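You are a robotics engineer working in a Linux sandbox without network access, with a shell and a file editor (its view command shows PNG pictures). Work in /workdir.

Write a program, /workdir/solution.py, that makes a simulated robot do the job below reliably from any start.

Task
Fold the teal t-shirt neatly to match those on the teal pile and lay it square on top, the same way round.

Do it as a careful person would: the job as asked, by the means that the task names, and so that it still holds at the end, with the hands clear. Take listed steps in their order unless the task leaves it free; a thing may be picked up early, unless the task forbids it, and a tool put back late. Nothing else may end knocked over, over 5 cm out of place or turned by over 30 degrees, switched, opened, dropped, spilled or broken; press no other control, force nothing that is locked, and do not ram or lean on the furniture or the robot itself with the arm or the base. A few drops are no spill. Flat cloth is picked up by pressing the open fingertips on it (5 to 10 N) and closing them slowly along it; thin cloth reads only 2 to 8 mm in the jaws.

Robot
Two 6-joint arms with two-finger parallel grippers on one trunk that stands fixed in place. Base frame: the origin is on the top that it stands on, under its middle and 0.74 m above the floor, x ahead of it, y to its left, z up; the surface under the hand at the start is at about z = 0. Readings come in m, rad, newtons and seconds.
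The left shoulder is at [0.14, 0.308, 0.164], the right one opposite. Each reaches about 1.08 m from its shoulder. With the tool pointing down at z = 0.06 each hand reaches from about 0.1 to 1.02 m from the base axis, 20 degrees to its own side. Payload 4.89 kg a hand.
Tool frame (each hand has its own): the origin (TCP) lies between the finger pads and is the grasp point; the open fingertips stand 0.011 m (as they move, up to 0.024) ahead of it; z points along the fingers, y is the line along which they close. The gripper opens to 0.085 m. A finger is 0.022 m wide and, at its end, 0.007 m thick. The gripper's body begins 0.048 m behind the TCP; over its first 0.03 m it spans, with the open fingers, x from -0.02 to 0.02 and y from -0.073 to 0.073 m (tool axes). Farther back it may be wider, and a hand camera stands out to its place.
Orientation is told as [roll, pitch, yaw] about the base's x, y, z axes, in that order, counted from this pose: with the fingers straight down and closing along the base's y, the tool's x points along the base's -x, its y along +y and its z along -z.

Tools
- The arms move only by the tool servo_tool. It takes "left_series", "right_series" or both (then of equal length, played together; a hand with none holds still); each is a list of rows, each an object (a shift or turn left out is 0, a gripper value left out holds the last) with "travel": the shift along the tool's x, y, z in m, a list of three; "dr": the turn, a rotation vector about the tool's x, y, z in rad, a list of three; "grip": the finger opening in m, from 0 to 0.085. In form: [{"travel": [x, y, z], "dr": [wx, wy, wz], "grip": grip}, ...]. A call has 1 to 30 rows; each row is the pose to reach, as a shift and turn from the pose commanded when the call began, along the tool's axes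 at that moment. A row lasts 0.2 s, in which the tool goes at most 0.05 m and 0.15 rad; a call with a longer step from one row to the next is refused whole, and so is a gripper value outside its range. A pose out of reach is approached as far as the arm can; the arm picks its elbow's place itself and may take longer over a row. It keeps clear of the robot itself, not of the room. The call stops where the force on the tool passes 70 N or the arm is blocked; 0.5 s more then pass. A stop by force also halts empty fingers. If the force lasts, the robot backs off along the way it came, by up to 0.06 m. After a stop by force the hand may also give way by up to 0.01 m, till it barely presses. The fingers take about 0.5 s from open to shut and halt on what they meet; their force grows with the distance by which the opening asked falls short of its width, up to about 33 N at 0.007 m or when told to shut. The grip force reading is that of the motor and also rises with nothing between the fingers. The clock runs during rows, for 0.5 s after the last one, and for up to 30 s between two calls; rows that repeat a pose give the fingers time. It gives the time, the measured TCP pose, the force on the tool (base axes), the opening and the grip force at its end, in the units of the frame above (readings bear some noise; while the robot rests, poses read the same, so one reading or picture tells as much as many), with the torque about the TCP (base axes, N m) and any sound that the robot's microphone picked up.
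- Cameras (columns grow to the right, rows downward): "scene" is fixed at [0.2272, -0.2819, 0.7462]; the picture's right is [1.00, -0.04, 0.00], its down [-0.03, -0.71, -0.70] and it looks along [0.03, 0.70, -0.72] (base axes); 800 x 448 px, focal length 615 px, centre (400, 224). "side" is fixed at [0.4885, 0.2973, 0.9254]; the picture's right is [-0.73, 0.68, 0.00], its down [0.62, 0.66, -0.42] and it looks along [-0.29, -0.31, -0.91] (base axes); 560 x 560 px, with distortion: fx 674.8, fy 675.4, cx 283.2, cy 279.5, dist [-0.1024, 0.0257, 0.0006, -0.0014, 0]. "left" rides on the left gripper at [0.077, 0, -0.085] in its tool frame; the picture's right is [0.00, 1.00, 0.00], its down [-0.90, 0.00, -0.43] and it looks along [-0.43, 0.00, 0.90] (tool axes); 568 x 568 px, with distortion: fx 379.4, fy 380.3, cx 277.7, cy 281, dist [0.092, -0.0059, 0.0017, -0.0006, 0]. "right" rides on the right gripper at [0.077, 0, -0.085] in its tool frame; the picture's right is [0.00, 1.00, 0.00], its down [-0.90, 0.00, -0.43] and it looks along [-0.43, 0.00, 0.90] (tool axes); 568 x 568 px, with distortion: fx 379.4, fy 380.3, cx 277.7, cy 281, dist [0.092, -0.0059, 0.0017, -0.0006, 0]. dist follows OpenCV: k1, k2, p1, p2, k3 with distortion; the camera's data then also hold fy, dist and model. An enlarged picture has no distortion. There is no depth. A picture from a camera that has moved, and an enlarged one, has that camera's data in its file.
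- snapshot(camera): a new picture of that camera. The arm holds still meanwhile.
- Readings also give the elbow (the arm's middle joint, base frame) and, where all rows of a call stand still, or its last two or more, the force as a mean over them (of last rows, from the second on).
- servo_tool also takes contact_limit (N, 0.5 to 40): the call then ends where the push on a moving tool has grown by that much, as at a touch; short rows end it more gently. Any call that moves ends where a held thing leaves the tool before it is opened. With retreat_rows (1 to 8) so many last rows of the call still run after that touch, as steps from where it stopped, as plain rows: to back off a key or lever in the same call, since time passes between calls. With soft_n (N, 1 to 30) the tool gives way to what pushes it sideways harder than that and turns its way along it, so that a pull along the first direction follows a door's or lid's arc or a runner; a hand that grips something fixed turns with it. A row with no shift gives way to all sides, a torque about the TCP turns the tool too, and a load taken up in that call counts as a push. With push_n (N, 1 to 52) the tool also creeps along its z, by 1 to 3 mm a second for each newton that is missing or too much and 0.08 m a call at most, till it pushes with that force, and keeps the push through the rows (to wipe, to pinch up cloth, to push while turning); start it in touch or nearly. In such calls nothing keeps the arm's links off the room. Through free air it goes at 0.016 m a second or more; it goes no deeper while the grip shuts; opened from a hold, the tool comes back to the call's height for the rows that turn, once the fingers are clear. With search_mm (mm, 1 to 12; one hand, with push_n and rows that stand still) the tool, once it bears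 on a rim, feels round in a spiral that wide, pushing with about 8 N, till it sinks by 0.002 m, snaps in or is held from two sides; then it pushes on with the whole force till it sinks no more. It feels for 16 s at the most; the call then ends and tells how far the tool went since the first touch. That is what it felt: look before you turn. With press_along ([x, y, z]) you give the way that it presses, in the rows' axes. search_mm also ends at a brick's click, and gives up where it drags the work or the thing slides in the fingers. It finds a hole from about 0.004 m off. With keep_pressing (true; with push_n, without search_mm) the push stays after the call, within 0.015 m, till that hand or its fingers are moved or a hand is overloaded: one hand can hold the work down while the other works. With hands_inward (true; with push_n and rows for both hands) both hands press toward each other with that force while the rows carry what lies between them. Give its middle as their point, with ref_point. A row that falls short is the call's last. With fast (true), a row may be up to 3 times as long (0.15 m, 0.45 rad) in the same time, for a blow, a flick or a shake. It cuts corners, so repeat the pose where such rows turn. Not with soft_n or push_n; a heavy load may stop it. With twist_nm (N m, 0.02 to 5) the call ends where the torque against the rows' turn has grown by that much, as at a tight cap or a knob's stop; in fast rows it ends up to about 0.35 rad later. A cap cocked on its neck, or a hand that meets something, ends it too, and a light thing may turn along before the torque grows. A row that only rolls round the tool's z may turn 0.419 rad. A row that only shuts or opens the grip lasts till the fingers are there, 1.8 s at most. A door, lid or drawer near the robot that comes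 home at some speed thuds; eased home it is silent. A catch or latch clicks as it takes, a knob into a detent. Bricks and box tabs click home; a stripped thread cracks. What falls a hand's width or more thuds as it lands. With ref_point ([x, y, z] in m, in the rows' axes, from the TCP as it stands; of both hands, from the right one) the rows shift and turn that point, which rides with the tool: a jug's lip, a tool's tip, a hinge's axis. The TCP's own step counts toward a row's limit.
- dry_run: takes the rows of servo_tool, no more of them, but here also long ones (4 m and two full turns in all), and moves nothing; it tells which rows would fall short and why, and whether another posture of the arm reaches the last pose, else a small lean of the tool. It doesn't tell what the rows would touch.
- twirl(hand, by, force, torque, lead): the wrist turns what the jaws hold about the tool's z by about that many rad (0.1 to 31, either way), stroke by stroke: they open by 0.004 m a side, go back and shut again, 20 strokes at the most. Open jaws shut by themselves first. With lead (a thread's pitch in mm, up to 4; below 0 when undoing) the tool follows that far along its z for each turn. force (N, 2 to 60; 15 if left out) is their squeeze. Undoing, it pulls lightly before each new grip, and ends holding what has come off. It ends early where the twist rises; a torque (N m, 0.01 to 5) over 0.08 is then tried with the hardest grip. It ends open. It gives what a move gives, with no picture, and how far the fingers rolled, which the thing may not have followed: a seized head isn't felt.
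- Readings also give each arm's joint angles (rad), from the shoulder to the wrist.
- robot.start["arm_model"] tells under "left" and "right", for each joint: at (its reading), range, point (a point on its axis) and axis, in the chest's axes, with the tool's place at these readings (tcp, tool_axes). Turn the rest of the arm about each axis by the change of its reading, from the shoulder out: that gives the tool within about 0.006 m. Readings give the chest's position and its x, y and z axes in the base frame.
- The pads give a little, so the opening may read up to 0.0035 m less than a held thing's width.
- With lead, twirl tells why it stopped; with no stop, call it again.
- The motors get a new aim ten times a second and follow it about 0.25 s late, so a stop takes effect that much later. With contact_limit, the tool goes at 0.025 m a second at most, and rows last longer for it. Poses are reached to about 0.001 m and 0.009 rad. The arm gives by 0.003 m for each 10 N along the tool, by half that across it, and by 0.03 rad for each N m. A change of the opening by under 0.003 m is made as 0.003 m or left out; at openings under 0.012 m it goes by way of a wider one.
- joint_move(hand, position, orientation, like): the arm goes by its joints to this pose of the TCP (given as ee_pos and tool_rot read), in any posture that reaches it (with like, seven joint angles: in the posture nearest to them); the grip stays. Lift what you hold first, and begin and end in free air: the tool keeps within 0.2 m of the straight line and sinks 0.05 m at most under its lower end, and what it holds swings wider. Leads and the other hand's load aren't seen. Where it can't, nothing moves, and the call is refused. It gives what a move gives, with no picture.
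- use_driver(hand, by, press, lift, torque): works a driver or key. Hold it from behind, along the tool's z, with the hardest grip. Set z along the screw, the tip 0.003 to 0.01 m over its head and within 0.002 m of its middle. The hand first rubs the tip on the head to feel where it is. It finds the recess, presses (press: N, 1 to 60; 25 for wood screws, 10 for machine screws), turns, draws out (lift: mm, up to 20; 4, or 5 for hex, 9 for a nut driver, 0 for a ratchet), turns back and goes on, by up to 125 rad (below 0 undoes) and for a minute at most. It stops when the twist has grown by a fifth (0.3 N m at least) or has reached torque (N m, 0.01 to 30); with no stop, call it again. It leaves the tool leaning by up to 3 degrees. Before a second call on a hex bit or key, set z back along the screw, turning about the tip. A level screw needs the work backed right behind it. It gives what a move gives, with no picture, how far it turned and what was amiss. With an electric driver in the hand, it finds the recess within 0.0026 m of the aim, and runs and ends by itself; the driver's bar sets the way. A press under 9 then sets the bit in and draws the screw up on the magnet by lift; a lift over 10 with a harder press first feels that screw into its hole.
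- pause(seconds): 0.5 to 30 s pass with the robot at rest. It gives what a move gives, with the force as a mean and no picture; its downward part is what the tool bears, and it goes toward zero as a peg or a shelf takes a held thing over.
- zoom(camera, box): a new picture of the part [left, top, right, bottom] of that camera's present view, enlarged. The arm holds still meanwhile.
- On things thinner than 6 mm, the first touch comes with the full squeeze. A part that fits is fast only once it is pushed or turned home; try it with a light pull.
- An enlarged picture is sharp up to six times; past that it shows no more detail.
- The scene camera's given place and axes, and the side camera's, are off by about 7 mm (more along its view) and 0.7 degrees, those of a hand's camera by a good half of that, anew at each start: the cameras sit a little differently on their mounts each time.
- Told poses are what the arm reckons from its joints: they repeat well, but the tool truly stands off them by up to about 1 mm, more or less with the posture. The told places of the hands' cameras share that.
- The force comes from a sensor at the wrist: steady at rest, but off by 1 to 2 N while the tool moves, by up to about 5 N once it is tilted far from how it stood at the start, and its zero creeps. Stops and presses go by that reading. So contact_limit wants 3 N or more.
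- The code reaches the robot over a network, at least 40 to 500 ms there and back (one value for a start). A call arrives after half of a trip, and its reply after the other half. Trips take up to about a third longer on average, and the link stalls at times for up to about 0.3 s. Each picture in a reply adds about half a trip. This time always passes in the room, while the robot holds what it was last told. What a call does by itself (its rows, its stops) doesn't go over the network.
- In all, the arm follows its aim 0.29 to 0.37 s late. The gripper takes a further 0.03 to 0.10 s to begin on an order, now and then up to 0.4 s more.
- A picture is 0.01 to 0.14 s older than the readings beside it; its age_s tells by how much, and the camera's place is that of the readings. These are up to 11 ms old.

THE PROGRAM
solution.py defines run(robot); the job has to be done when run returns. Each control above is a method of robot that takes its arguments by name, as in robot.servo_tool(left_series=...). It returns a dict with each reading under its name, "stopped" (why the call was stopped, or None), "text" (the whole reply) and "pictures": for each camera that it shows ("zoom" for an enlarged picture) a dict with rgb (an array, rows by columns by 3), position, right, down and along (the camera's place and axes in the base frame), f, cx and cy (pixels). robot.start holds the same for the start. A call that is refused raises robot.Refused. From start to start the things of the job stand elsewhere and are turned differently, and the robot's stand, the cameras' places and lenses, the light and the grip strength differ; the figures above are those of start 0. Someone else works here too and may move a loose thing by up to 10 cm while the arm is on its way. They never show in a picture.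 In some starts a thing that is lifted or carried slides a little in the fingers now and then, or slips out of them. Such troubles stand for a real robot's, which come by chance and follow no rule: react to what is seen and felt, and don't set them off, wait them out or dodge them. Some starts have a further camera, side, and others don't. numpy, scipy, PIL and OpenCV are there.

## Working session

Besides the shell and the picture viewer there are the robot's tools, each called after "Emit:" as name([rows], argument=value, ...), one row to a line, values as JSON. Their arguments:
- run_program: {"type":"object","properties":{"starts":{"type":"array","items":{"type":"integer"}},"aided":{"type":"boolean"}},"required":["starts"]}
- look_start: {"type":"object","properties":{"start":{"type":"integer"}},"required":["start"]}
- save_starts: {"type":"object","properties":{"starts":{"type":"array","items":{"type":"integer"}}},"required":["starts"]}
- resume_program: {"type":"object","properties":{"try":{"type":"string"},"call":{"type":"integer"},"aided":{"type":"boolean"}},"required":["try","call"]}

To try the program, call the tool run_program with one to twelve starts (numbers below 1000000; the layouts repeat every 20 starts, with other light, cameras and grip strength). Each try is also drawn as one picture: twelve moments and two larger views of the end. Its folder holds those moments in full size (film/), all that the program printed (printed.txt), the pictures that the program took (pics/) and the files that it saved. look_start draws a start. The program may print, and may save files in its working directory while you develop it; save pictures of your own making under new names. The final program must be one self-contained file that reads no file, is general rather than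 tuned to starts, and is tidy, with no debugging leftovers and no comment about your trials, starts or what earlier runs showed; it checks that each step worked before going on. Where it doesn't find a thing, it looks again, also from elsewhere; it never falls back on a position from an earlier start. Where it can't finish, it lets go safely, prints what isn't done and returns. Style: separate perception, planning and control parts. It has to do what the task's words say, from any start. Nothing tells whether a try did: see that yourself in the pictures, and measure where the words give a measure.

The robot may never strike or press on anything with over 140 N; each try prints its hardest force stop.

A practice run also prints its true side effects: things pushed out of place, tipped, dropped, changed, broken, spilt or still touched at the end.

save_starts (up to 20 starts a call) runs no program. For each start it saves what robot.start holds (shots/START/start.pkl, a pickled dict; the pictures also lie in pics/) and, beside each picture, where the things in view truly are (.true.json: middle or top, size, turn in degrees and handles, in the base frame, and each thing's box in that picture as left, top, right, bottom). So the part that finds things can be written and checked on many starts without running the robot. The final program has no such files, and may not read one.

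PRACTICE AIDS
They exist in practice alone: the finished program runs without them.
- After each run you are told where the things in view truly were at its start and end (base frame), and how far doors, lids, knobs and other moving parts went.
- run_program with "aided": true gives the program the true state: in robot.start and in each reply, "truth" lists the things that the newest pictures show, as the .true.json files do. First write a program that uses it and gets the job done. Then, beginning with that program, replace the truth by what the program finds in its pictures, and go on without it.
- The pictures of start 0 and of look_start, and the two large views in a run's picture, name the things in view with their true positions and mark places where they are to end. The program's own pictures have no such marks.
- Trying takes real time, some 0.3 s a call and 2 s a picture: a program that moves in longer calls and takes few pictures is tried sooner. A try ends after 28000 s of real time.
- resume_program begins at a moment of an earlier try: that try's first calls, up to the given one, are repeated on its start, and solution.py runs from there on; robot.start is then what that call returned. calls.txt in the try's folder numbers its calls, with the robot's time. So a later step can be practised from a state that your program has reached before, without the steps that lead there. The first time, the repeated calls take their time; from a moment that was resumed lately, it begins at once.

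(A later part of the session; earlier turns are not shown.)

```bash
        margin = min(room[1:].min() - min(room[0], 0) for room in rooms.values())
        cost = sum(costs.values()) + 0.3 * len(rows) + route.surcharge
        return Plan({h: tips_to_tcp(tips[h]) for h in HANDS}, route.breaks, cost, margin)

    def _smoothest(self, cost, start, steadiness):
        """Cheapest run of pitches through a rows-by-pitches cost table."""
        change = np.abs(self.PITCHES[:, None] - self.PITCHES)
        moving = np.where(change < 0.25, 0.5 * change + 20 * change ** 2, 1e6)
        total, back = 300 * (self.PITCHES - start) ** 2, []
        for row, weight in zip(cost[1:], steadiness[1:]):
            options = total + weight * moving
            back.append(options.argmin(1))
            total = options.min(1) + row
        run = [total.argmin()]
        for pointers in back[::-1]:
            run.append(pointers[run[-1]])
        return np.array(run[::-1]), total.min()

    def yaws(self, grasps, flips):
        """For each hand, one of the two yaws that make its grasp, wound so as to suit the wrist there."""
        yaws = {}
        for (hand, grasp), flip in zip(grasps.items(), flips):
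            arm = self.arms[hand]
            natural = heading(grasp.anchor - arm.base[:2]) - 0.3 * arm.side
            yaws[hand] = natural + wrap(grasp.angle + (flip - 0.5) * np.pi - natural)
        return yaws
E
cat > moves.py <<'E'
from arms import *
# ======================================================================================================
# Planning: handling cloth
# ======================================================================================================

# anchor: where the inner finger holds the cloth still; angle: heading from there to the outer finger;
# thick: how high the cloth lies under the inner finger; press: force, or 0 for a light touch;
# surface: height of what the cloth lies on; bite: the least thickness that a good pinch has
Grasp = namedtuple("Grasp", "anchor angle opening thick press surface bite", defaults=(0.004, 0, 0.0, 0.0008))


def sag(height, length, friction=0.6):
    """By how much cloth that is dragged from a height falls short of its flat length."""
    if height >= length:
        return length
    lifted = np.sqrt((1 + friction ** 2) * height ** 2 + 2 * friction * height * length) - friction * height
    scale = friction * (length - lifted)
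    return lifted - scale * np.arcsinh(lifted / scale)


class Moves(Route):
    """The things that the hands do with cloth, as legs of a route."""

    HOVER = 0.11

    def __init__(self, cell, poses, first=None):
        """first names a hand that goes ahead of the other on ways through free air."""
        super().__init__(cell, poses)
        self.first = first

    def lean(self, hand, toward, amount, yaw=None):
        """Roll that points the fingers toward a heading."""
        return amount * np.sin(toward - (self.at(hand)[YAW] if yaw is None else yaw))

    def travel(self, goals):
        """Through free air."""
        low = [h for h in goals if self.at(h)[Z] < self.HOVER - 0.01 and "at" in goals[h]]
        if low:
            self.to({h: dict(z=self.HOVER, firm=1) for h in low}, step=0.06)
        for part in ([self.first], HANDS) if self.first in goals and len(goals) > 1 else (HANDS,):
            self.to({h: goals[h] for h in part if h in goals}, step=0.11, turn=0.36, curved=True)
        return self

    def pinch(self, grasps, yaws, idle=None, pitches=None, firm=2):
        """Sets the fingertips on the cloth; the outer finger sweeps along it to the inner one.
        idle is the goal of a hand that does not pinch."""
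        press, bite = max((grasp.press, grasp.bite) for grasp in grasps.values())
        skim = 0.0 if press else 0.0015

        def poses(shut, lift):
            goals = {}
            for hand, grasp in grasps.items():
                width = grasp.opening * (1 - shut)
                place = grasp.anchor + width / 2 * direction(grasp.angle)
                roll = self.lean(hand, grasp.angle, (skim - grasp.thick) / max(width, 0.025), yaws[hand])
                goals[hand] = dict(at=(*place, grasp.surface + (grasp.thick + skim) / 2 + lift), roll=roll,
                                   pitch=pitches[hand] if pitches else 0, yaw=yaws[hand], firm=firm,
                                   grip=width if width > 0.012 else 0)
            return goals

        above = poses(0, self.HOVER)
        if len(grasps) == 2 and np.linalg.norm(grasps[LEFT].anchor - grasps[RIGHT].anchor) < 0.2:
            self.travel({h: {**above[h], "at": np.add(above[h]["at"], (0, side * 0.06, 0.04))}
                         for h, side in zip(HANDS, (1, -1))})
        self.travel({**(idle or {}), **above}).wait().cut(watch=tuple(grasps))
        self.to(poses(0, 0.025), rows=2).to(poses(0, 0.02)).to(poses(0, 0.004)).cut()
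        self.to(poses(0, 0), rows=4 if press else 2)
        for shut in np.linspace(0, 1, 7)[1:]:
            self.to(poses(shut, 0))
        self.to(poses(1, 0.0002))
        if press:
            self.cut(options={"push_n": press}, thickness=bite)
        return self.to(poses(1, 0.002)).to(poses(1, 0.012))

    def release(self, headings, stroke=0.03, pleat=None):
        """Opens so that each hand's held edge falls toward its heading, and strokes it down.
        pleat names a hand that holds a pleat instead: it keeps its lean and does not stroke."""
        ways = {h: np.r_[direction(away), 0] for h, away in headings.items()}
        rolls = {h: self.at(h)[ROLL] * (np.ones(2) if h == pleat else np.array([0.3, 0])) for h in ways}
        strokes = {h: 0.005 * way if h == pleat else stroke * way + (0, 0, 0.004) for h, way in ways.items()}
        self.to({h: dict(at=self.at(h)[:3] + 0.02 * way + (0, 0, 0.003), grip=0.04, load=0, roll=rolls[h][0])
                 for h, way in ways.items()}, rows=2)
        self.to({h: dict(at=self.at(h)[:3] + 0.003 * way) for h, way in ways.items()})
        self.to({h: dict(at=self.at(h)[:3] + strokes[h], roll=rolls[h][1]) for h in ways}, rows=2)
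        return self.to({h: dict(z=self.at(h)[Z] + 0.05) for h in ways}, rows=2)

    def drag(self, ends, lengths, way, heights, lag, leans, rows, surface=0.0):
        """Lowers hanging cloth along a heading. Laid flat, it would have the hands at ends; it touches
        down lag short of that. heights gives each hand's first and last height, leans the first and last lean."""
        for share in np.linspace(0, 1, rows + 1)[1:]:
            goals = {}
            for hand, (top, bottom) in heights.items():
                z = bottom + (top - bottom) * (1 - share) ** 1.3
                short = sag(z, lengths[hand]) + lag * (1 - share)
                goals[hand] = dict(at=(*(ends[hand] - short * direction(way)), surface + z), load=z * (share < 0.5),
                                   roll=self.lean(hand, way, np.interp(share, (0, 1), leans)))
            self.to(goals, step=0.07)
        return self

    def fold(self, ends, toward, height, rows, lean):
        """Swings held edges over to their ends and lets go; toward is the heading from there to the crease."""
        starts = {h: self.at(h)[:3].copy() for h in ends}
        for angle in np.linspace(0, np.pi, rows + 1)[1:]:
            share, goals = (1 - np.cos(angle)) / 2, {}
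            for hand, end in ends.items():
                span = np.r_[end, height] - starts[hand]
                arch = 0.85 * max(np.linalg.norm(span[:2]) / 2 - 0.01, 0) * np.sin(angle)
                goals[hand] = dict(at=starts[hand] + share * span + (0, 0, arch),
                                   roll=self.lean(hand, toward, lean * angle / np.pi))
            self.to(goals, step=0.07)
        return self.wait().cut().release(dict.fromkeys(ends, toward + np.pi))
E
cat > planner.py <<'E'
from moves import *
# ======================================================================================================
# Planning: the steps of the job
# ======================================================================================================


class Planner:
    """Turns what was seen into plans that begin where the hands are."""

    CAMERA = np.array([0.077, 0.0, -0.096])
    CAMERA_AXES = np.array([[0.0, 1.0, 0.0], [-0.903, 0.0, -0.43], [-0.43, 0.0, 0.903]]).T
    # Places (x, y, z, roll, pitch, yaw) where an idle hand is out of the way
    PARKS = {LEFT: [(0.36, 0.62, 0.4, 0, -0.8, -1.3), (0.5, 0.47, 0.55, 0, -0.5, 0), (0.35, 0.38, 0.6, 0, -0.8, 1.0)],
             RIGHT: [(0.35, -0.45, 0.45, 0, 0, 0), (0.35, -0.38, 0.6, 0, -0.8, -1.0)]}
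    BULGE = 0.008
    HEM_SHORT = 0.058
    PACKET_GRIP = 0.078, 0.058
    AHEAD = 0.016

    def __init__(self, cell, poses, can_follow):
        self.cell, self.poses, self.can_follow = cell, poses, can_follow

    def choose(self, build, *choices, enough=0.0, first=None):
        """The cheapest plan over all combinations of choices; one that costs less than enough ends the search."""
        def attempt(choice, ahead):
            moves = Moves(self.cell, self.poses, ahead)
            build(moves, *choice)
            return self.cell.plan(moves), choice

        def workable(plan):
            return plan.margin > 0.02 or self.can_follow(plan)

        options = []
        for choice in itertools.product(*choices):
            options.append(attempt(choice, first))
            if options[-1][0].cost < enough and workable(options[-1][0]):
                return options[-1][0]
        best = min(options, key=lambda option: option[0].cost)[1]
        options += [attempt(best, h) for h in HANDS if h != first]
        plans = sorted((plan for plan, _ in options if plan.margin > -0.012), key=lambda plan: plan.cost)
        for plan in plans[:8]:
            if plan.cost >= enough and workable(plan):
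                return plan
        if not plans or plans[0].margin < 0:
            raise Setback("the arms have no room")
        return plans[0]

    # Where things go

    def beside_pile(self, shirt, outline, margin):
        """Moves a placement to the left till an outline is clear of the pile."""
        while covers(self.cell.pile, shirt.world(traced(outline)), margin).any():
            shirt = Placement(shirt.origin + (0, 0.005), shirt.angle)
        return shirt

    def layout(self):
        """Where the shirt is to lie face down: one crease near the wall, and the collar to the right,
        with room for a finger between it and the pile."""
        shirt = Placement((min(self.cell.wall - 0.068, 0.62) - FOLDED[0] / 2, -0.12), np.pi / 2)
        return self.beside_pile(shirt, [(-0.09, -0.015), (0.09, -0.015)] + SLEEVE + FLANK, 0.02)

    def diagonal(self):
        """Where the right hand is to lay its sleeve down when the shirt is doubled along a diagonal."""
        sleeve = np.array([min(self.cell.wall - 0.053, 0.64), -0.2])
        shirt = Placement(sleeve + (-0.222, 0.114), 0.77)
        outline = np.vstack([sided(SLEEVE[:2], -1), COLLAR, SLEEVE])
        return sleeve + self.beside_pile(shirt, outline, 0.015).origin - shirt.origin

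    def midway(self):
        """An x well clear of both the robot and the wall."""
        return min(self.cell.wall - 0.2, 0.46)

    # Looking

    def viewpoint(self, hand, region, other=None, yaws=(0, -0.35, 0.35, -0.7, 0.7), shift=(0, 0), lowest=0.51):
        """Goal from which a hand's camera best sees places on the table; other is the other hand's place."""
        middle = np.r_[(region.min(0) + region.max(0)) / 2, 0]
        back, height, pitch, yaw = np.array(list(itertools.product(
            np.arange(-3, 4) * 0.04, np.arange(lowest, 0.72, 0.05), np.arange(-3, 7) * 0.1, yaws))).T
        cameras = middle + np.c_[shift[X] - back, np.full_like(back, shift[Y]), height]
        axes = tool_axes(np.c_[0 * yaw, pitch, yaw])
        tips = np.c_[cameras - axes @ self.CAMERA, 0 * yaw, pitch, yaw, np.full_like(yaw, OPEN)]
        local = (np.c_[region, np.zeros(len(region))] - cameras[:, None]) @ (axes @ self.CAMERA_AXES)
        across, down = local[..., 0] / local[..., 2], local[..., 1] / local[..., 2]
        beyond = np.max([np.abs(across) - 0.66, -0.66 - down, down - 0.1, 0 * down], axis=(0, 2))
        room, ends = self.cell.room(hand, tips_to_tcp(tips))
        if other is not None:
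            others = self.cell.room(HANDS[hand == LEFT], tips_to_tcp(np.array([other])))[1]
            room = np.minimum(room, self.cell.between(ends, others))
        cost = 30 * beyond + 6 * (back / height) ** 2 + 2 * height + 0.3 * yaw ** 2 + 300 * np.maximum(0.03 - room, 0)
        return dict(at=tips[cost.argmin()], firm=60, load=0)

    def look(self, left_region, right_region, shift=(0, 0), **limits):
        """Each camera goes over its region; shift moves the left one aside."""
        left = self.viewpoint(LEFT, left_region, shift=shift, **limits)
        goals = {LEFT: left, RIGHT: self.viewpoint(RIGHT, right_region, left["at"], **limits)}
        return self.choose(lambda moves: moves.travel(goals).wait())

    def glance(self, yaw, height):
        """Both cameras look at the table ahead of them, turned by a yaw."""
        regions = [(self.cell.wall - 0.2, y) + rectangle((0.1, 0.1)) for y in (0.2, -0.2)]
        return self.look(*regions, yaws=(yaw,), lowest=height)

    # Unfolding

    def _trail(self, moves, y, yaw):
        """The right hand hangs the shirt at a y and trails its lowest corner onto the table."""
        x = self.midway()
        moves.surcharge += 60 * (0.3 - y)
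        moves.to({RIGHT: dict(at=(x, y - 0.1, 0.45), yaw=(moves.at(RIGHT)[YAW] + yaw) / 2, pitch=-0.3, firm=2),
                  LEFT: dict(at=(0.40, 0.66, 0.42), yaw=0, pitch=-0.2, firm=1)}, step=0.09, curved=True)
        moves.to({RIGHT: dict(at=(x, y, 0.62), yaw=yaw, pitch=-0.7)}, step=0.06).wait(2)
        moves.to({RIGHT: dict(at=(x, y - 0.12, 0.50))}, rows=4)
        view = self.viewpoint(LEFT, (x, y - 0.05) + rectangle((0.22, 0.3)), yaws=(-0.4,), lowest=0.41)
        moves.to({RIGHT: dict(at=(x, y - 0.38, 0.36), pitch=-0.4), LEFT: view}, rows=7, step=0.08).wait()

    def hang(self, tip, yaw, mirrored=False):
        """The right hand picks the shirt up by a tip and trails it with a yaw; a sleeve that lies
        mirrored is given another half turn."""
        across = tip.angle + np.pi / 2
        grasps = {RIGHT: Grasp(tip.place - 0.022 * direction(tip.angle) - 0.025 * direction(across), across, 0.05, 0.006)}

        def hang(moves, y, flip, park):
            moves.surcharge = 60 * (flip != mirrored)
            moves.pinch(grasps, self.cell.yaws(grasps, [flip]), {LEFT: dict(at=park, firm=1)}, firm=12).cut()
            moves.to({RIGHT: dict(at=(*(moves.at(RIGHT)[:2] + (0.44, 0.1)) / 2, 0.2), firm=2)}, step=0.07)
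            self._trail(moves, y, yaw)

        return self.choose(hang, (0.28, 0.2, 0.12), (0, 1), self.PARKS[LEFT], first=LEFT)

    def hang_again(self, yaw):
        return self.choose(self._trail, (0.28, 0.2, 0.12), [yaw])

    def take_tail(self, tip):
        """The left hand takes the trailing corner, and both hands hold the shirt up, still slack."""
        grasps = {LEFT: Grasp(tip.place - 0.03 * direction(tip.angle), tip.angle, 0.05, 0.002, press=8)}
        span = np.clip(np.linalg.norm(np.r_[grasps[LEFT].anchor, 0] - tcp_to_tips(self.poses[RIGHT])[:3]), 0.3, 0.5)
        x, y = self.diagonal() - (0.25, 0)

        def take(moves, flip):
            yaws = self.cell.yaws(grasps, [flip])
            moves.surcharge = 5 * abs(yaws[LEFT] - tip.angle + np.pi / 2 + 0.5)
            moves.pinch(grasps, yaws).to({LEFT: dict(z=0.12)}, step=0.06)
            moves.to({LEFT: dict(at=(x, y + span, 0.4), yaw=yaws[LEFT] + wrap(np.pi / 2 - tip.angle), pitch=0),
                      RIGHT: dict(at=(x, y, 0.4), pitch=-0.4, yaw=0.7)}, step=0.06)

        return self.choose(take, (0, 1))

    def lay_diagonal(self):
        """Lays the taut shirt out, doubled along the line between the hands; the right one lets go and looks."""
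        x, y = self.diagonal()
        region = np.array([(x, y), (x - 0.3, y + 0.08), (x - 0.38, y + 0.35), (x - 0.1, y + 0.45)])

        def lay(moves):
            moves.to({h: dict(at=(x - 0.35, moves.at(h)[Y], 0.34), load=0.3) for h in HANDS}, rows=4).wait()
            moves.to({h: dict(at=(x, moves.at(h)[Y], 0.02), pitch=-0.2, load=0) for h in HANDS}, rows=10)
            moves.release({RIGHT: -np.pi / 2})
            moves.travel({RIGHT: self.viewpoint(RIGHT, region, moves.at(LEFT))}).wait()

        return self.choose(lay)

    # Folding

    def fold_far_side(self, by_collar, by_hem, side):
        """Hangs the shirt by the shoulder, where the crease is to be, and by the hem corner of the same side,
        and lays it down toward the wall with that side folded over. by_collar and by_hem place the shirt;
        by_hem is None where the left hand holds the hem corner already."""
        anchors = {RIGHT: np.array([0.088, 0.04]), LEFT: np.subtract(HEM, (0.03, 0.02) if by_hem else 0.021)}
        grasps = {RIGHT: Grasp(by_collar.world(anchors[RIGHT] * (side, 1)), by_collar.angle + side * np.pi / 2,
                               0.04, 0.0, press=8)}
        if by_hem:
            grasps[LEFT] = Grasp(by_hem.world(anchors[LEFT] * (side, 1)), by_hem.angle + side * np.pi / 2, 0.05)
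        turns = {h: wrap((side > 0) * np.pi - (grasps[h].angle if h in grasps else np.pi / 2)) for h in HANDS}
        goal = self.layout()
        ends = {h: goal.world(anchors[h] * (-1, 1) - (0, 0.004 * (h == LEFT))) for h in HANDS}
        lengths = {LEFT: anchors[LEFT][0] + HALF_WIDTH, RIGHT: anchors[RIGHT][0] + TIP[0]}
        heights = {h: np.array([lengths[RIGHT] + 0.05, 0.04]) + anchors[h][0] - anchors[RIGHT][0] for h in HANDS}
        crease, flap = goal.origin[X] + FOLDED[0] / 2, anchors[LEFT][0] - FOLDED[0] / 2 - self.BULGE

        def lay(moves, lag, lean, *flips):
            moves.surcharge = 300 * (0.055 - lag) + 40 * lean
            yaws = self.cell.yaws(grasps, flips)
            if by_hem:
                moves.pinch({LEFT: grasps[LEFT]}, yaws)
            idle = None if by_hem else {LEFT: dict(roll=moves.lean(LEFT, -np.pi / 2, 0.4))}
            moves.pinch({RIGHT: grasps[RIGHT]}, yaws, idle)
            moves.to({h: dict(z=0.08, pitch=0) for h in HANDS}, rows=2).cut()
            x = ends[RIGHT][X] - lengths[RIGHT] - lag
            starts = {h: np.array([x + 0.02 * (h == LEFT), ends[h][Y], heights[h][0]]) for h in HANDS}
            moves.to({h: dict(at=(0.38, *starts[h][1:] - (0, 0.1)), yaw=moves.at(h)[YAW] + turns[h], roll=0)
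                      for h in HANDS}, step=0.07, turn=0.2)
            moves.to({h: dict(at=(0.34, *starts[h][1:] + (0, 0.02)), load=lengths[h]) for h in HANDS}, rows=3)
            moves.to({h: dict(at=starts[h] + (0.02, 0, 0.01)) for h in HANDS}, step=0.04)
            moves.to({h: dict(at=starts[h]) for h in HANDS}, rows=2).cut()
            moves.drag(ends, lengths, 0.0, heights, lag, (0, lean), 11)
            for share, arch in ((0.5, 0.9), (0.85, 0.55), (1, 0)):
                moves.to({LEFT: dict(at=(crease - share * flap, ends[LEFT][Y], 0.012 + arch * flap),
                                     roll=moves.lean(LEFT, 0, 0.45)),
                          RIGHT: dict(at=(*ends[RIGHT] - (0.006, 0), 0.014))}, rows=2, step=0.06)
            moves.wait().cut().release({LEFT: np.pi, RIGHT: 0}, 0.04, pleat=RIGHT)

        return self.choose(lay, (0.055, 0.035, 0.015), (0.1, 0.3), *[(0, 1)] * len(grasps), enough=30)

    def fold_near_side(self, near, far):
        """Pulls the open side straight and folds it over, parallel to the far crease."""
        sleeve, hem, outward = np.array([0.24, 0.118]), np.subtract(HEM, 0.02), far.angle + np.pi / 2
        grasps = {LEFT: Grasp(near.hem.world(hem), outward, 0.04), RIGHT: Grasp(near.sleeve.world(sleeve), outward, 0.04)}
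        middle, corner = far.local(near.collar.origin)[0], far.local(grasps[LEFT].anchor)
        straight = {LEFT: corner, RIGHT: np.array([middle, corner[1] - hem[1]]) + sleeve}
        width = 0.8 * FOLDED[0] + 0.4 * middle
        ends = {h: far.world((2 * width - u + self.BULGE, d)) for h, (u, d) in straight.items()}

        def fold(moves, lean, *flips):
            moves.surcharge = 50 * (0.45 - lean)
            moves.pinch(grasps, self.cell.yaws(grasps, flips))
            moves.to({h: dict(at=(*far.world(straight[h]), 0.02)) for h in HANDS}, step=0.015)
            moves.fold(ends, outward, 0.014, 7, lean)

        return self.choose(fold, (0.45, 0.25, 0.1), (0, 1), (0, 1))

    def fold_hem(self, strip):
        """Folds the hem up to just short of the collar: turning the packet over shifts it the rest of the way."""
        box, anchors = strip.box, [corner - (np.sign(corner[0]) * 0.03, 0.02) for corner in strip.hem_corners()]
        crease = (np.mean(anchors, 0)[1] - strip.size[1] / 2 + self.HEM_SHORT) / 2

        def fold(moves, skew, lean, order, *flips):
            moves.surcharge = 50 * (0.45 - lean) + 40 * skew
            places = dict(zip(HANDS, anchors[::order]))
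            grasps = {h: Grasp(box.world((u, d)), box.angle + (h == RIGHT) * skew * np.sign(u), 0.04, press=9)
                      for h, (u, d) in places.items()}
            moves.pinch(grasps, self.cell.yaws(grasps, flips))
            moves.fold({h: box.world((u + 0.004 * np.sign(u), 2 * crease - d)) for h, (u, d) in places.items()},
                       box.angle, 0.022, 12, lean)

        return self.choose(fold, (0, 0.4, 0.8), (0.45, 0.2), (1, -1), (0, 1), (0, 1), enough=35)

    def lay_on_pile(self, packet):
        """Takes the packet by its shoulders, so that it turns over as it hangs, and lays it face up on the pile."""
        box, pile, (aside, inset) = packet.box, self.cell.pile, self.PACKET_GRIP
        edge, outward, forward = packet.shoulders(aside), box.angle + np.pi, pile.angle + np.pi
        length, turn = packet.size[1] / 2 + edge - inset, wrap(pile.angle - outward)
        top, sides, d = length + 0.015, {LEFT: 1, RIGHT: -1}, inset - edge
        grasps = {h: Grasp(box.world((side * aside, d)), outward, inset + 0.018, 0.007, press=8, bite=0.005)
                  for h, side in sides.items()}
        apart = {h: side * (aside + 0.002) for h, side in sides.items()}
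        ends = {h: pile.world((-apart[h], d - self.AHEAD)) for h in HANDS}

        def lay(moves, late, leans, flip, tilt):
            moves.surcharge = 4000 * late + 40 * abs(leans[0] - leans[1]) + 30 * tilt + 30 * (1 - flip)
            moves.steadiness = 25
            yaws = self.cell.yaws(grasps, (1, flip))
            pitches = {h: (0.4 * (h == RIGHT) - tilt) * np.cos(box.angle - np.pi / 2 - yaws[h]) for h in HANDS}
            moves.pinch(grasps, yaws, pitches=pitches)
            for z in np.linspace(0.25, 1, 4) * (top + 0.02):
                moves.to({h: dict(at=(*box.world((apart[h], d + 0.8 * sag(z, length))), z), roll=0) for h in HANDS}, 2)
            moves.cut()
            first = np.mean([moves.at(h)[:2] for h in HANDS], 0)
            last = np.mean(list(ends.values()), 0) - (length - late) * direction(forward)
            bend = (first + last) / 2 + (0.1, 0)
            for share in np.linspace(0, 1, 15)[1:]:
                eased = (1 - np.cos(np.pi * share)) / 2
                turned, z = turn * min(1.25 * eased, 1), PILE_HEIGHT + top + 0.02 * np.sin(np.pi * share)
                frame = Placement((1 - eased) ** 2 * first + 2 * eased * (1 - eased) * bend + eased ** 2 * last,
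                                  box.angle + turned)
                moves.to({h: dict(at=(*frame.world((apart[h], 0)), z), yaw=yaws[h] + turned, load=length,
                                  roll=moves.lean(h, outward, leans[0] * eased, yaws[h])) for h in HANDS}, step=0.08)
            moves.wait().cut()
            moves.drag(ends, dict.fromkeys(HANDS, length), forward, dict.fromkeys(HANDS, (top, 0.022)), -late,
                       -np.array(leans), 9, PILE_HEIGHT)
            moves.wait().cut().release(dict.fromkeys(HANDS, forward), 0.035)

        return self.choose(lay, (0, 0.012, 0.025), [(0.4, 0.45), (0.6, 0.45), (0.4, 0.15)], (1, 0), (0.2, 0.4, 0.6),
                           enough=33)

    # Starting over

    def pluck(self):
        """A hand lifts what lies on the pile, by its middle."""
        pile = self.cell.pile

        def pluck(moves, hand, flip, park):
            other = HANDS[hand == LEFT]
            grasps = {hand: Grasp(pile.world((-0.025, -0.03)), pile.angle + np.pi / 2, 0.05, 0.0, 8, PILE_HEIGHT + 0.018)}
            moves.pinch(grasps, self.cell.yaws(grasps, [flip]), {other: dict(at=self.PARKS[other][park], firm=1)})
            moves.to({hand: dict(z=0.3)})

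        return self.choose(pluck, HANDS, (0, 1), (0, 1))

    def put_down(self, hand):
        """One hand lays what it holds on the free part of the table, the held part to the left."""
        x, other = self.midway(), HANDS[hand == LEFT]
        y = self.beside_pile(Placement((x, 0.0), np.pi / 2), [(0.12, -0.08), (-0.12, -0.08)], 0.03).origin[Y]

        def down(moves, yaw, park):
            moves.to({other: dict(grip=OPEN, load=0)}, rows=2).travel({other: dict(at=park, firm=1)})
            moves.to({hand: dict(z=max(moves.at(hand)[Z], 0.3), roll=0, load=0, firm=1)}, step=0.06)
            moves.to({hand: dict(at=(x, y, 0.52), yaw=yaw, pitch=-0.4)}, step=0.06, curved=True).wait(2)
            moves.to({hand: dict(at=(x, y + 0.12, 0.16))}, step=0.06)
            moves.to({hand: dict(at=(x, y + 0.3, 0.016), pitch=0)}, rows=5)
            moves.release({hand: np.pi / 2})

        return self.choose(down, (0.35, 0.0, 0.8), self.PARKS[other])

    def open_hands(self):
        def release(moves):
            moves.to({h: dict(grip=0.05) for h in HANDS}, rows=3)
            moves.to({h: dict(z=max(moves.at(h)[Z], Moves.HOVER), roll=0) for h in HANDS})

        return self.choose(release)
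E
cat > driver.py <<'E'
from planner import *
# ======================================================================================================
# Control: the arms
# ======================================================================================================


class Driver:
    """Plays rows of TCP poses and keeps track of what was commanded."""

    def __init__(self, robot):
        self.robot, self.reading = robot, robot.start
        self.poses = {h: self._measured(h) for h in HANDS}

    def holds(self, hand, thickness=0.0008):
        return self.poses[hand][GRIP] == 0 and self.reading[hand + "_opening"] > thickness

    def play(self, poses, **options):
        """Returns why the move ended early, or None. A few rows on the way may fall short."""
        goals, shortfalls = np.stack([poses[h] for h in HANDS], 1), 0
        while len(goals):
            rows, owners = self._steps(goals, 1.0 if options else 3.0)
            count = int(np.ceil(len(rows) / np.ceil(len(rows) / 30)))
            short = self._call(dict(zip(HANDS, rows[:count].swapaxes(0, 1))), options)
            if self.reading["stopped"]:
                return self.reading["stopped"]
            goals = goals[owners[short - 1] + 1:] if short else goals[owners[count]:] if count < len(rows) else ()
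            shortfalls += bool(short)
            if short and (shortfalls > 3 or not len(goals)) and self._miss(rows[short - 1]) > 0.015:
                return "a hand fell short"
        return None

    def pull_taut(self):
        """Moves the left hand away from the right one till the cloth pulls; returns their distance."""
        poses = {h: np.repeat(self.poses[h][None], 24, 0) for h in HANDS}
        poses[LEFT][:, Y] += np.linspace(0.005, 0.12, 24)
        self.play(poses, contact_limit=3.0)
        return np.linalg.norm(np.subtract(*(tcp_to_tips(self.poses[h])[:3] for h in HANDS)))

    def open_in_place(self):
        self.play({h: np.tile(np.r_[self.poses[h][:GRIP], 0.05], (3, 1)) for h in HANDS})

    def can_follow(self, plan):
        """Asks the robot whether a plan is within its reach."""
        stride = int(np.ceil((len(plan.poses[LEFT]) - 1) / 30))
        for first in range(1, stride + 1):
            try:
                series = {h + "_series": self._series(h, plan.poses[h][first::stride]) for h in HANDS}
                if "fall short" in self.robot.dry_run(**series)["text"]:
                    return False
            except self.robot.Refused:
                continue
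        return True

    def _measured(self, hand, yaw_near=0.0):
        roll, pitch, yaw = self.reading[hand + "_tool_rot"]
        return np.r_[self.reading[hand + "_ee_pos"], roll, pitch, yaw_near + wrap(yaw - yaw_near),
                     min(self.reading[hand + "_opening"], OPEN)]

    def _miss(self, goals):
        misses = np.array([self._measured(h, goal[YAW]) - goal for h, goal in zip(HANDS, goals)])
        return max(np.linalg.norm(misses[:, :3], axis=1).max(), np.abs(misses[:, ROLL:GRIP]).max() / 7)

    @staticmethod
    def _length(steps):
        """The longest of some steps, in plain rows of servo_tool."""
        return max(np.linalg.norm(steps[:, :3], axis=1).max() / 0.049, np.abs(steps[:, ROLL:GRIP]).sum(1).max() / 0.148)

    def _steps(self, goals, stretch):
        """Rows that are short enough for servo_tool, and the goal that each leads to."""
        rows, owners = [np.array([self.poses[h] for h in HANDS])], []
        for index, goal in enumerate(goals):
            count = int(self._length(goal - rows[-1]) / stretch) + 1
            rows += list(np.linspace(rows[-1], goal, count + 1)[1:])
            owners += [index] * count
        return np.array(rows[1:]), owners

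    def _series(self, hand, poses):
        """Rows of servo_tool for TCP poses."""
        path = np.vstack([self.poses[hand], poses])
        axes = tool_axes(path[:, ROLL:GRIP])
        travel = (path[1:, :3] - path[0, :3]) @ axes[0]
        turns = Rotation.from_matrix(axes[0].T @ axes[1:]).as_rotvec()
        series = [{"travel": t.tolist(), "dr": r.tolist()} for t, r in zip(travel, turns)]
        for row, before, grip in zip(series, path[:, GRIP], poses[:, GRIP]):
            if abs(grip - before) > 1e-6:
                row["grip"] = float(np.clip(grip, 0, OPEN))
        return series

    def _call(self, poses, options):
        """One call of servo_tool; returns the number of the row that fell short, or 0."""
        arguments = dict(options)
        steps = {h: np.diff(np.vstack([self.poses[h], poses[h]]), axis=0) for h in HANDS}
        for hand in [h for h in HANDS if np.abs(steps[h]).max() > 1e-7] or [RIGHT]:
            arguments[hand + "_series"] = self._series(hand, poses[hand])
            if self._length(steps[hand]) > 1.007:
                arguments["fast"] = True
        self.reading = self.robot.servo_tool(**arguments)
        stopped, short = self.reading["stopped"], re.search(r"hand out of reach.*?rows? (\d+)", self.reading["text"])
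        short = int(short[1]) if short and self._miss([poses[h][-1] for h in HANDS]) > 0.005 else 0
        for hand in HANDS:
            goal = poses[hand][short - 1].copy()
            now = self._measured(hand, goal[YAW])
            if stopped or short or "push_n" in options:
                goal[:GRIP] = now[:GRIP]
            if stopped:
                goal[GRIP] = now[GRIP] * (now[GRIP] > 0.025)
            self.poses[hand] = goal
        return short
E
cat > job.py <<'E'
from driver import *
# ======================================================================================================
# Control: the job
# ======================================================================================================

HEAP, HALF, STRIP, PACKET, PILED = range(5)


class Job:
    """Looks, decides what the shirt needs next, and has it done."""

    STEPS = 20
    EDGE_HEIGHTS = 0.005, 0.005, 0.007, 0.012, 0.012
    HANGING_YAWS = 0.35, 0.75, 0.1

    def __init__(self, robot):
        self.robot, self.driver = robot, Driver(robot)
        self.cell = Cell(robot.start, min(find_wall(View(robot.start["pictures"][h]) for h in HANDS), default=0.6))
        self.planner = Planner(self.cell, self.driver.poses, self.driver.can_follow)
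        self.region = np.array([[0.14, -0.1], [0.14, 0.5], [0.58, -0.1], [0.58, 0.5]])
        self.stage, self.offsets = HEAP, None

    # Moving

    def perform(self, plan, blob=None):
        """Plays a plan. Before a pinch the cloth must still lie as in blob; shut fingers must hold some."""
        for piece in plan.pieces:
            trouble = self.driver.play(piece.poses, **piece.options)
            if trouble:
                raise Setback(trouble)
            for hand in HANDS:
                if piece.poses[hand][-1, GRIP] == 0 and not self.driver.holds(hand, piece.thickness):
                    raise Setback(f"the {hand} hand has no hold of the shirt")
            for hand in piece.watch if blob else ():
                pose = self.driver.poses[hand]
                if abs(pose[PITCH]) < 0.75 and blob.mismatch(self.view(hand), pose[:2]) > 0.5:
                    raise Setback("the shirt has moved")

    def let_go(self):
        """Frees both hands, laying down first whatever hangs from them."""
        high = [h for h in HANDS if self.driver.holds(h) and self.driver.poses[h][Z] > 0.12]
        try:
            if high:
                self.stage = HEAP
                self.perform(self.planner.put_down(high[0]))
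            elif any(self.driver.poses[h][GRIP] < 0.03 for h in HANDS):
                self.perform(self.planner.open_hands())
        except (Setback, self.robot.Refused):
            self.driver.open_in_place()

    # Looking

    def picture(self, hand):
        return self.robot.snapshot(camera=hand)["pictures"][hand]

    def view(self, hand):
        return View(self.picture(hand), self.offsets[hand])

    def calibrate(self):
        """Finds how the hand cameras sit, and then the wall, from a few views of the table."""
        shots = [(hand, self.robot.start["pictures"][hand]) for hand in HANDS]
        for yaw, height in ((0.9, 0.3), (0, 0.55), (-0.9, 0.36)):
            self.perform(self.planner.glance(yaw, height))
            shots += [(hand, self.picture(hand)) for hand in HANDS]
        self.offsets = camera_offsets(shots, self.cell.wall)
        walls = find_wall(View(picture, self.offsets[hand]) for hand, picture in shots)
        self.cell.wall = np.median(walls or self.cell.wall)

    def pile_region(self):
        if self.cell.pile:
            return self.cell.pile.world(rectangle(FOLDED, 0.04))
        return np.array([[0.1, -0.55], [0.1, 0], [0.55, -0.55], [0.55, 0]])

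    def shirt_in(self, hand):
        blobs = teal_blobs(self.view(hand), self.EDGE_HEIGHTS[self.stage], self.cell.pile)
        return blobs[0] if blobs else None

    def survey(self):
        """Looks from above till the pile is known and the whole shirt is in view; returns its blob, if any.
        Where the shirt hides a part of the pile, the pile's last place is kept."""
        blob = None
        for shift in ((0, 0), (0, 0), (0, -0.2), (0, 0.2), (0.15, 0), (-0.1, 0)):
            self.perform(self.planner.look(self.region + ((0, 0) if blob else shift),
                                           self.pile_region() + ((0, 0) if self.cell.pile else shift)))
            self.cell.pile = find_pile(self.view(RIGHT)) or self.cell.pile
            blob = self.cell.pile and self.shirt_in(LEFT)
            if blob:
                self.region = blob.surroundings(0.03 if blob.whole else 0.1)
                if blob.whole:
                    break
        if not self.cell.pile:
            raise Setback("the pile is not to be seen")
        return blob

    # Steps

    def hang(self, blob):
        """Hangs the shirt by a sleeve if one shows, else by the tip that lies most freely on the table."""
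        sleeve = OpenSleeve(blob)
        if sleeve.shirt.score > 0.8:
            return self.perform(self.planner.hang(sleeve.tip, self.HANGING_YAWS[0], sleeve.side > 0), blob)
        self.perform(self.planner.look(self.region, self.pile_region(), (0, 0.25 if blob.centre[Y] < 0.3 else -0.2)))
        tips = [tip for tip in flat_tips(blob, self.shirt_in(LEFT) or blob) if not covers(self.cell.pile, tip.place, 0.04)]
        if not tips:
            raise Setback("the shirt shows no corner")
        return self.perform(self.planner.hang(tips[0], self.HANGING_YAWS[0]), blob)

    def find_tail(self):
        """The corner of the hanging shirt that trails on the table; it is trailed anew till it lies open."""
        for yaw in (*self.HANGING_YAWS[1:], None):
            tail, x = self.shirt_in(LEFT), self.driver.poses[RIGHT][X]
            if not tail or not tail.tips():
                raise Setback("no corner trails on the table")
            tip = max(tail.tips(), key=lambda tip: tip.place[Y] - 0.3 * abs(tip.place[X] - x))
            if yaw is None or Corner(tail, tip).open:
                return tip
            self.perform(self.planner.hang_again(yaw))

    def unfold(self, blob):
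        """Opens the heap out between a sleeve and the opposite hem corner, and folds its far side."""
        self.stage = HEAP
        self.hang(blob)
        self.perform(self.planner.take_tail(self.find_tail()))
        if not 0.44 < self.driver.pull_taut() < 0.62:
            raise Setback("the hands do not hold opposite corners")
        self.perform(self.planner.lay_diagonal())
        blob = self.shirt_in(RIGHT)
        sleeve = blob and OpenSleeve(blob)
        if not sleeve or not sleeve.found:
            self.perform(self.planner.put_down(LEFT))
            raise Setback("no sleeve lies open")
        if sleeve.side < 0:
            raise Setback("the sleeve is in the wrong hand")
        self.fold_far_side(blob, sleeve.shirt, None, sleeve.side)

    def fold_far_side(self, blob, by_collar, by_hem, side):
        self.perform(self.planner.fold_far_side(by_collar, by_hem, side), blob)
        self.stage = HALF
        self.region = self.planner.layout().world([(-0.12, -0.03), (-0.12, 0.51), (0.2, 0.51), (0.3, 0.11)])

    def fold_near_side(self, blob, near, far):
        self.stage, self.region = STRIP, far.world(rectangle((FOLDED[0], LENGTH), 0.03) + (FOLDED[0] / 2, LENGTH / 2))
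        self.perform(self.planner.fold_near_side(near, far), blob)

    def fold_hem(self, strip):
        self.stage = PACKET
        self.region = strip.box.world(rectangle(FOLDED, 0.03) + (0, (FOLDED[1] - strip.size[1]) / 2))
        self.perform(self.planner.fold_hem(strip), strip.blob)

    def lay_on_pile(self, packet):
        self.perform(self.planner.lay_on_pile(packet), packet.blob)
        self.stage = PILED

    def advance(self, blob):
        """Does the next step for the shirt as it lies on the table."""
        bundle, face_down = Bundle(blob), blob.ink() is None
        if self.stage >= PACKET and face_down and bundle.is_packet:
            return self.lay_on_pile(bundle)
        if self.stage >= STRIP and face_down and bundle.is_strip:
            return self.fold_hem(bundle)
        near = max((OpenSide(blob, side) for side in (1, -1)),
                   key=lambda near: near.found + near.shirt.score + 0.2 * (near.side > 0 and face_down))
        if not near.found:
            return self.unfold(blob)
        far = FarCrease(blob, near) if self.stage >= HALF and face_down and near.side > 0 else None
        if far and far.neat:
            return self.fold_near_side(blob, near, far.line)
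        return self.fold_far_side(blob, near.collar, near.hem, near.side)

    def inspect(self):
        """Moves the hands clear and looks at the pile; a shirt that does not lie neatly is taken off again."""
        self.perform(self.planner.look(self.region, self.pile_region()))
        if not Piled(self.view(RIGHT), self.cell.pile).neat:
            self.stage = HEAP
            self.perform(self.planner.pluck())
            raise Setback("the shirt does not lie neatly on the pile")

    def step(self):
        """One step toward the end; True once the shirt lies neatly on the pile."""
        if self.offsets is None:
            self.calibrate()
        blob = self.survey() if self.stage < PILED else None
        if blob:
            self.advance(blob)
        elif self.stage < PACKET:
            raise Setback("the shirt is not to be seen")
        if blob and self.stage < PILED:
            return False
        self.inspect()
        return True

    def work(self):
        for _ in range(self.STEPS):
            try:
                if self.step():
                    print("The shirt lies folded on the pile.")
                    return
            except (Setback, self.robot.Refused) as trouble:
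                print("Letting go and looking again:", trouble)
                self.let_go()
        print("Not done: the shirt is not folded and laid on the pile.")


def run(robot):
    Job(robot).work()
E
cat > ../build.py <<'E'
"""joins src into one file: build.py [out]"""
import re,sys
parts=[]
for n in 'basics vision shapes arms moves planner driver job'.split():
    s=open(f'/workdir/dev/src/{n}.py').read()
    if n!='basics': s=s.split('\n',1)[1]
    parts.append(s.strip('\n'))
t='\n\n\n'.join(parts)+'\n'
open(sys.argv[1] if len(sys.argv)>1 else '/workdir/solution.py','w').write(t)
print(len(t.split('\n')),'lines; long:',[i+1 for i,l in enumerate(t.split('\n')) if len(l)>120])
E
python ../build.py /tmp/sol.py; python -m pyflakes /tmp/sol.py 2>&1 | head
```

```text
1444 lines; long: [940, 1026, 1102, 1341]
python3.13: No module named pyflakes
```

```bash
cd /workdir; ls; ls dev dev/src; wc -l dev/src/*.py; cat solution.py; cat dev/plain.py; cat dev/common.py
```

```text
dev
pics
runs
shots
solution.py
start0
dev:
__pycache__
allfake.sh
build.py
calib.py
cloth
common.py
dbg.py
expv.py
fake.py
fitcal.py
heaptip.py
kin.py
lays.py
m0.png
m1.png
m2.png
m3.png
mont.py
old
ov.py
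piled.py
plain.py
shift.py
show.py
spy.py
src
src_005
src_008
src_009
src_011
src_013
tops.py
tops2.py
tops3.py
tops4.py
truth.py
v.png

dev/src:
__pycache__
arms.py
basics.py
driver.py
job.py
moves.py
planner.py
shapes.py
vision.py
  247 dev/src/arms.py
   86 dev/src/basics.py
  108 dev/src/driver.py
  205 dev/src/job.py
  111 dev/src/moves.py
  309 dev/src/planner.py
  238 dev/src/shapes.py
  132 dev/src/vision.py
 1436 total
import sys
sys.path.insert(0,'/workdir/dev')
from exp10 import run
from common import *
def run(robot):
    j,s=begin(robot,lambda k:{'tmax':300,'setbacks':2,'peek':True,'why':0.008})
    guarded(j,j.work)
"""dev scaffolding: logs what the job sees and plans"""
import sys,time,traceback,pickle,os,inspect
sys.path[:0]=['/workdir/dev','/workdir/dev/src']
import job,moves,planner,shapes,arms,numpy as np
from job import *
from spy import Spy,log
from dbg import explain
OPT={}; J=[None]; SET=[0]
class Abort(Exception): pass
def after(cls,name,f):
    orig=getattr(cls,name)
    def g(self,*a,**k):
        r=orig(self,*a,**k); f(self,r,*a); return r
    setattr(cls,name,g)
P=lambda p:np.r_[p.origin,p.angle,p.score]
after(Corner,'__init__',lambda s,r,b,t:log('  # tail',t.place,t.angle,np.array([s.square,*s.seams,s.creases]),s.open))
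after(OpenSleeve,'__init__',lambda s,r,b:log('  # sleeve',P(s.shirt),s.side))
after(OpenSide,'__init__',lambda s,r,*a:log('  # side',s.side,s.found,np.array([s.shirt.score,s.collar.score,s.sleeve.score,s.hem.score])))
after(FarCrease,'__init__',lambda s,r,*a:log('  # crease',s.errors,s.neat,P(s.line)))
after(Bundle,'__init__',lambda s,r,b:log('  # bundle stage',J[0].stage,P(s.box),s.size,s.is_strip,s.is_packet,'ink',b.ink() is not None))
after(Piled,'__init__',lambda s,r,*a:log('  # piled',s.neat,getattr(s,'overhang',None),getattr(s,'ink',None)))
after(Blob,'mismatch',lambda s,r,*a:r>0.15 and log('  # mismatch',r))
after(Driver,'pull_taut',lambda s,r:log('  # taut',r))
after(Job,'survey',lambda s,r:log('  # pile',P(s.cell.pile)))
def calibrated(s,r): s.robot.offsets=s.offsets; log('  # offsets',s.offsets[LEFT]*1000,s.offsets[RIGHT]*1000,'wall',s.cell.wall)
after(Job,'calibrate',calibrated)
after(Cell,'plan',lambda s,r,route:setattr(r,'choice',route.choice))
_choose=Planner.choose
def choose(self,build,*choices,**k):
    name=inspect.stack(0)[1].function
    if J[0].robot.t>OPT.get('tmax',300): raise Abort('out of time')
    def b(m,*c): m.choice=c; build(m,*c)
    if name in os.environ.get('B','').split(','):
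        R=[]
        for c in itertools.product(*choices):
            m=Moves(self.cell,self.poses,k.get('first')); b(m,*c); R.append(self.cell.plan(m))
        for p in sorted(R,key=lambda p:p.cost)[:int(os.environ.get('N',4))]:
            print('cand',p.choice,'cost %.0f margin %.3f'%(p.cost,p.margin)); explain(self.cell,p,float(os.environ.get('LIM',0.012)))
    plan=_choose(self,b,*choices,**k)
    if name!='look' or plan.margin<0.015:
        low=lambda h:plan.poses[h][(plan.poses[h][:,GRIP]==0)|(plan.poses[h][:,Z]<0.04)][:,PITCH]
        log('  plan',name,'cost %.0f margin %.3f'%(plan.cost,plan.margin),str(plan.choice).replace(' ',''),*[h[0]+'%.1f..%.1f'%(low(h)[0],low(h)[-1]) for h in HANDS if len(low(h))],'cpu %.1f'%time.process_time())
    if plan.margin<OPT.get('why',0.003): explain(self.cell,plan,OPT.get('why',0.003),log)
    return plan
Planner.choose=choose
_picture=Job.picture
def picture(self,hand):
    for f in inspect.stack(0)[1:6]:
        t={'calibrate':'cal','perform':'near','survey':'pile' if hand==RIGHT else f'shirt{self.stage}','hang':'aside','find_tail':'tail','unfold':'diag','inspect':'piled','guarded':'fail','peek':'oblique'}.get(f.function)
        if t: self.robot.tag=t; break
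    return _picture(self,hand)
Job.picture=picture
_let_go=Job.let_go
def let_go(self):
    log('  # SETBACK',sys.exc_info()[1]); SET[0]+=1
    if SET[0]>OPT.get('setbacks',2): raise Abort('too many setbacks')
    _let_go(self)
Job.let_go=let_go
def peek(j):
    pile=j.cell.pile
    for way in (pile.angle+np.pi,pile.angle+np.pi/2):
        def look(m,r,z,pitch,hand,park):
            m.surcharge=100*z; place=pile.origin+r*direction(way); place[X]=min(place[X],j.cell.wall-0.16); o=HANDS[hand==LEFT]
            m.travel({hand:dict(at=(*place,z),yaw=heading(place-pile.origin),pitch=pitch,roll=0,firm=60),o:dict(at=Planner.PARKS[o][park],firm=1)}).wait(); m.hand=hand
        try: p=j.planner.choose(look,(0.27,),(0.12,0.2),(0.8,0.5),HANDS,(0,1)); j.perform(p); j.picture(p.choice[3])
        except Setback as e: log('peek',e)
def begin(robot,var,resumed=False):
    s=Spy(robot); v=var(s.k) if callable(var) else var.get(s.k,{}); OPT.clear(); OPT.update(v); SET[0]=0; log('start',s.k,v,time.strftime('%H:%M:%S'))
    for k,x in v.items():
        for c in (Planner,Job):
            if k.isupper() and hasattr(c,k): setattr(c,k,x)
    if resumed:
        st=pickle.load(open(f'/workdir/shots/{s.k%20}/start.pkl','rb')); s.start={**st,**{a:b for a,b in robot.start.items() if a!='pictures'}}
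    j=J[0]=job.Job(s)
    if getattr(robot,'fake',None) is True: robot.job=j; OPT.update(setbacks=0,peek=False); Blob.mismatch=lambda *a:0
    log('wall',j.cell.wall); return j,s
def guarded(j,f):
    try:
        f(); log('END stage',j.stage,'t',j.robot.t,'setbacks',SET[0])
        if OPT.get('peek') and j.stage==PILED: OPT['tmax']=9999; peek(j)
    except (job.Setback,Abort) as e:
        log('ABORT',e); print('abort',e)
        for h in job.HANDS: j.picture(h)
    except Exception: log(traceback.format_exc()); print('crash')
```

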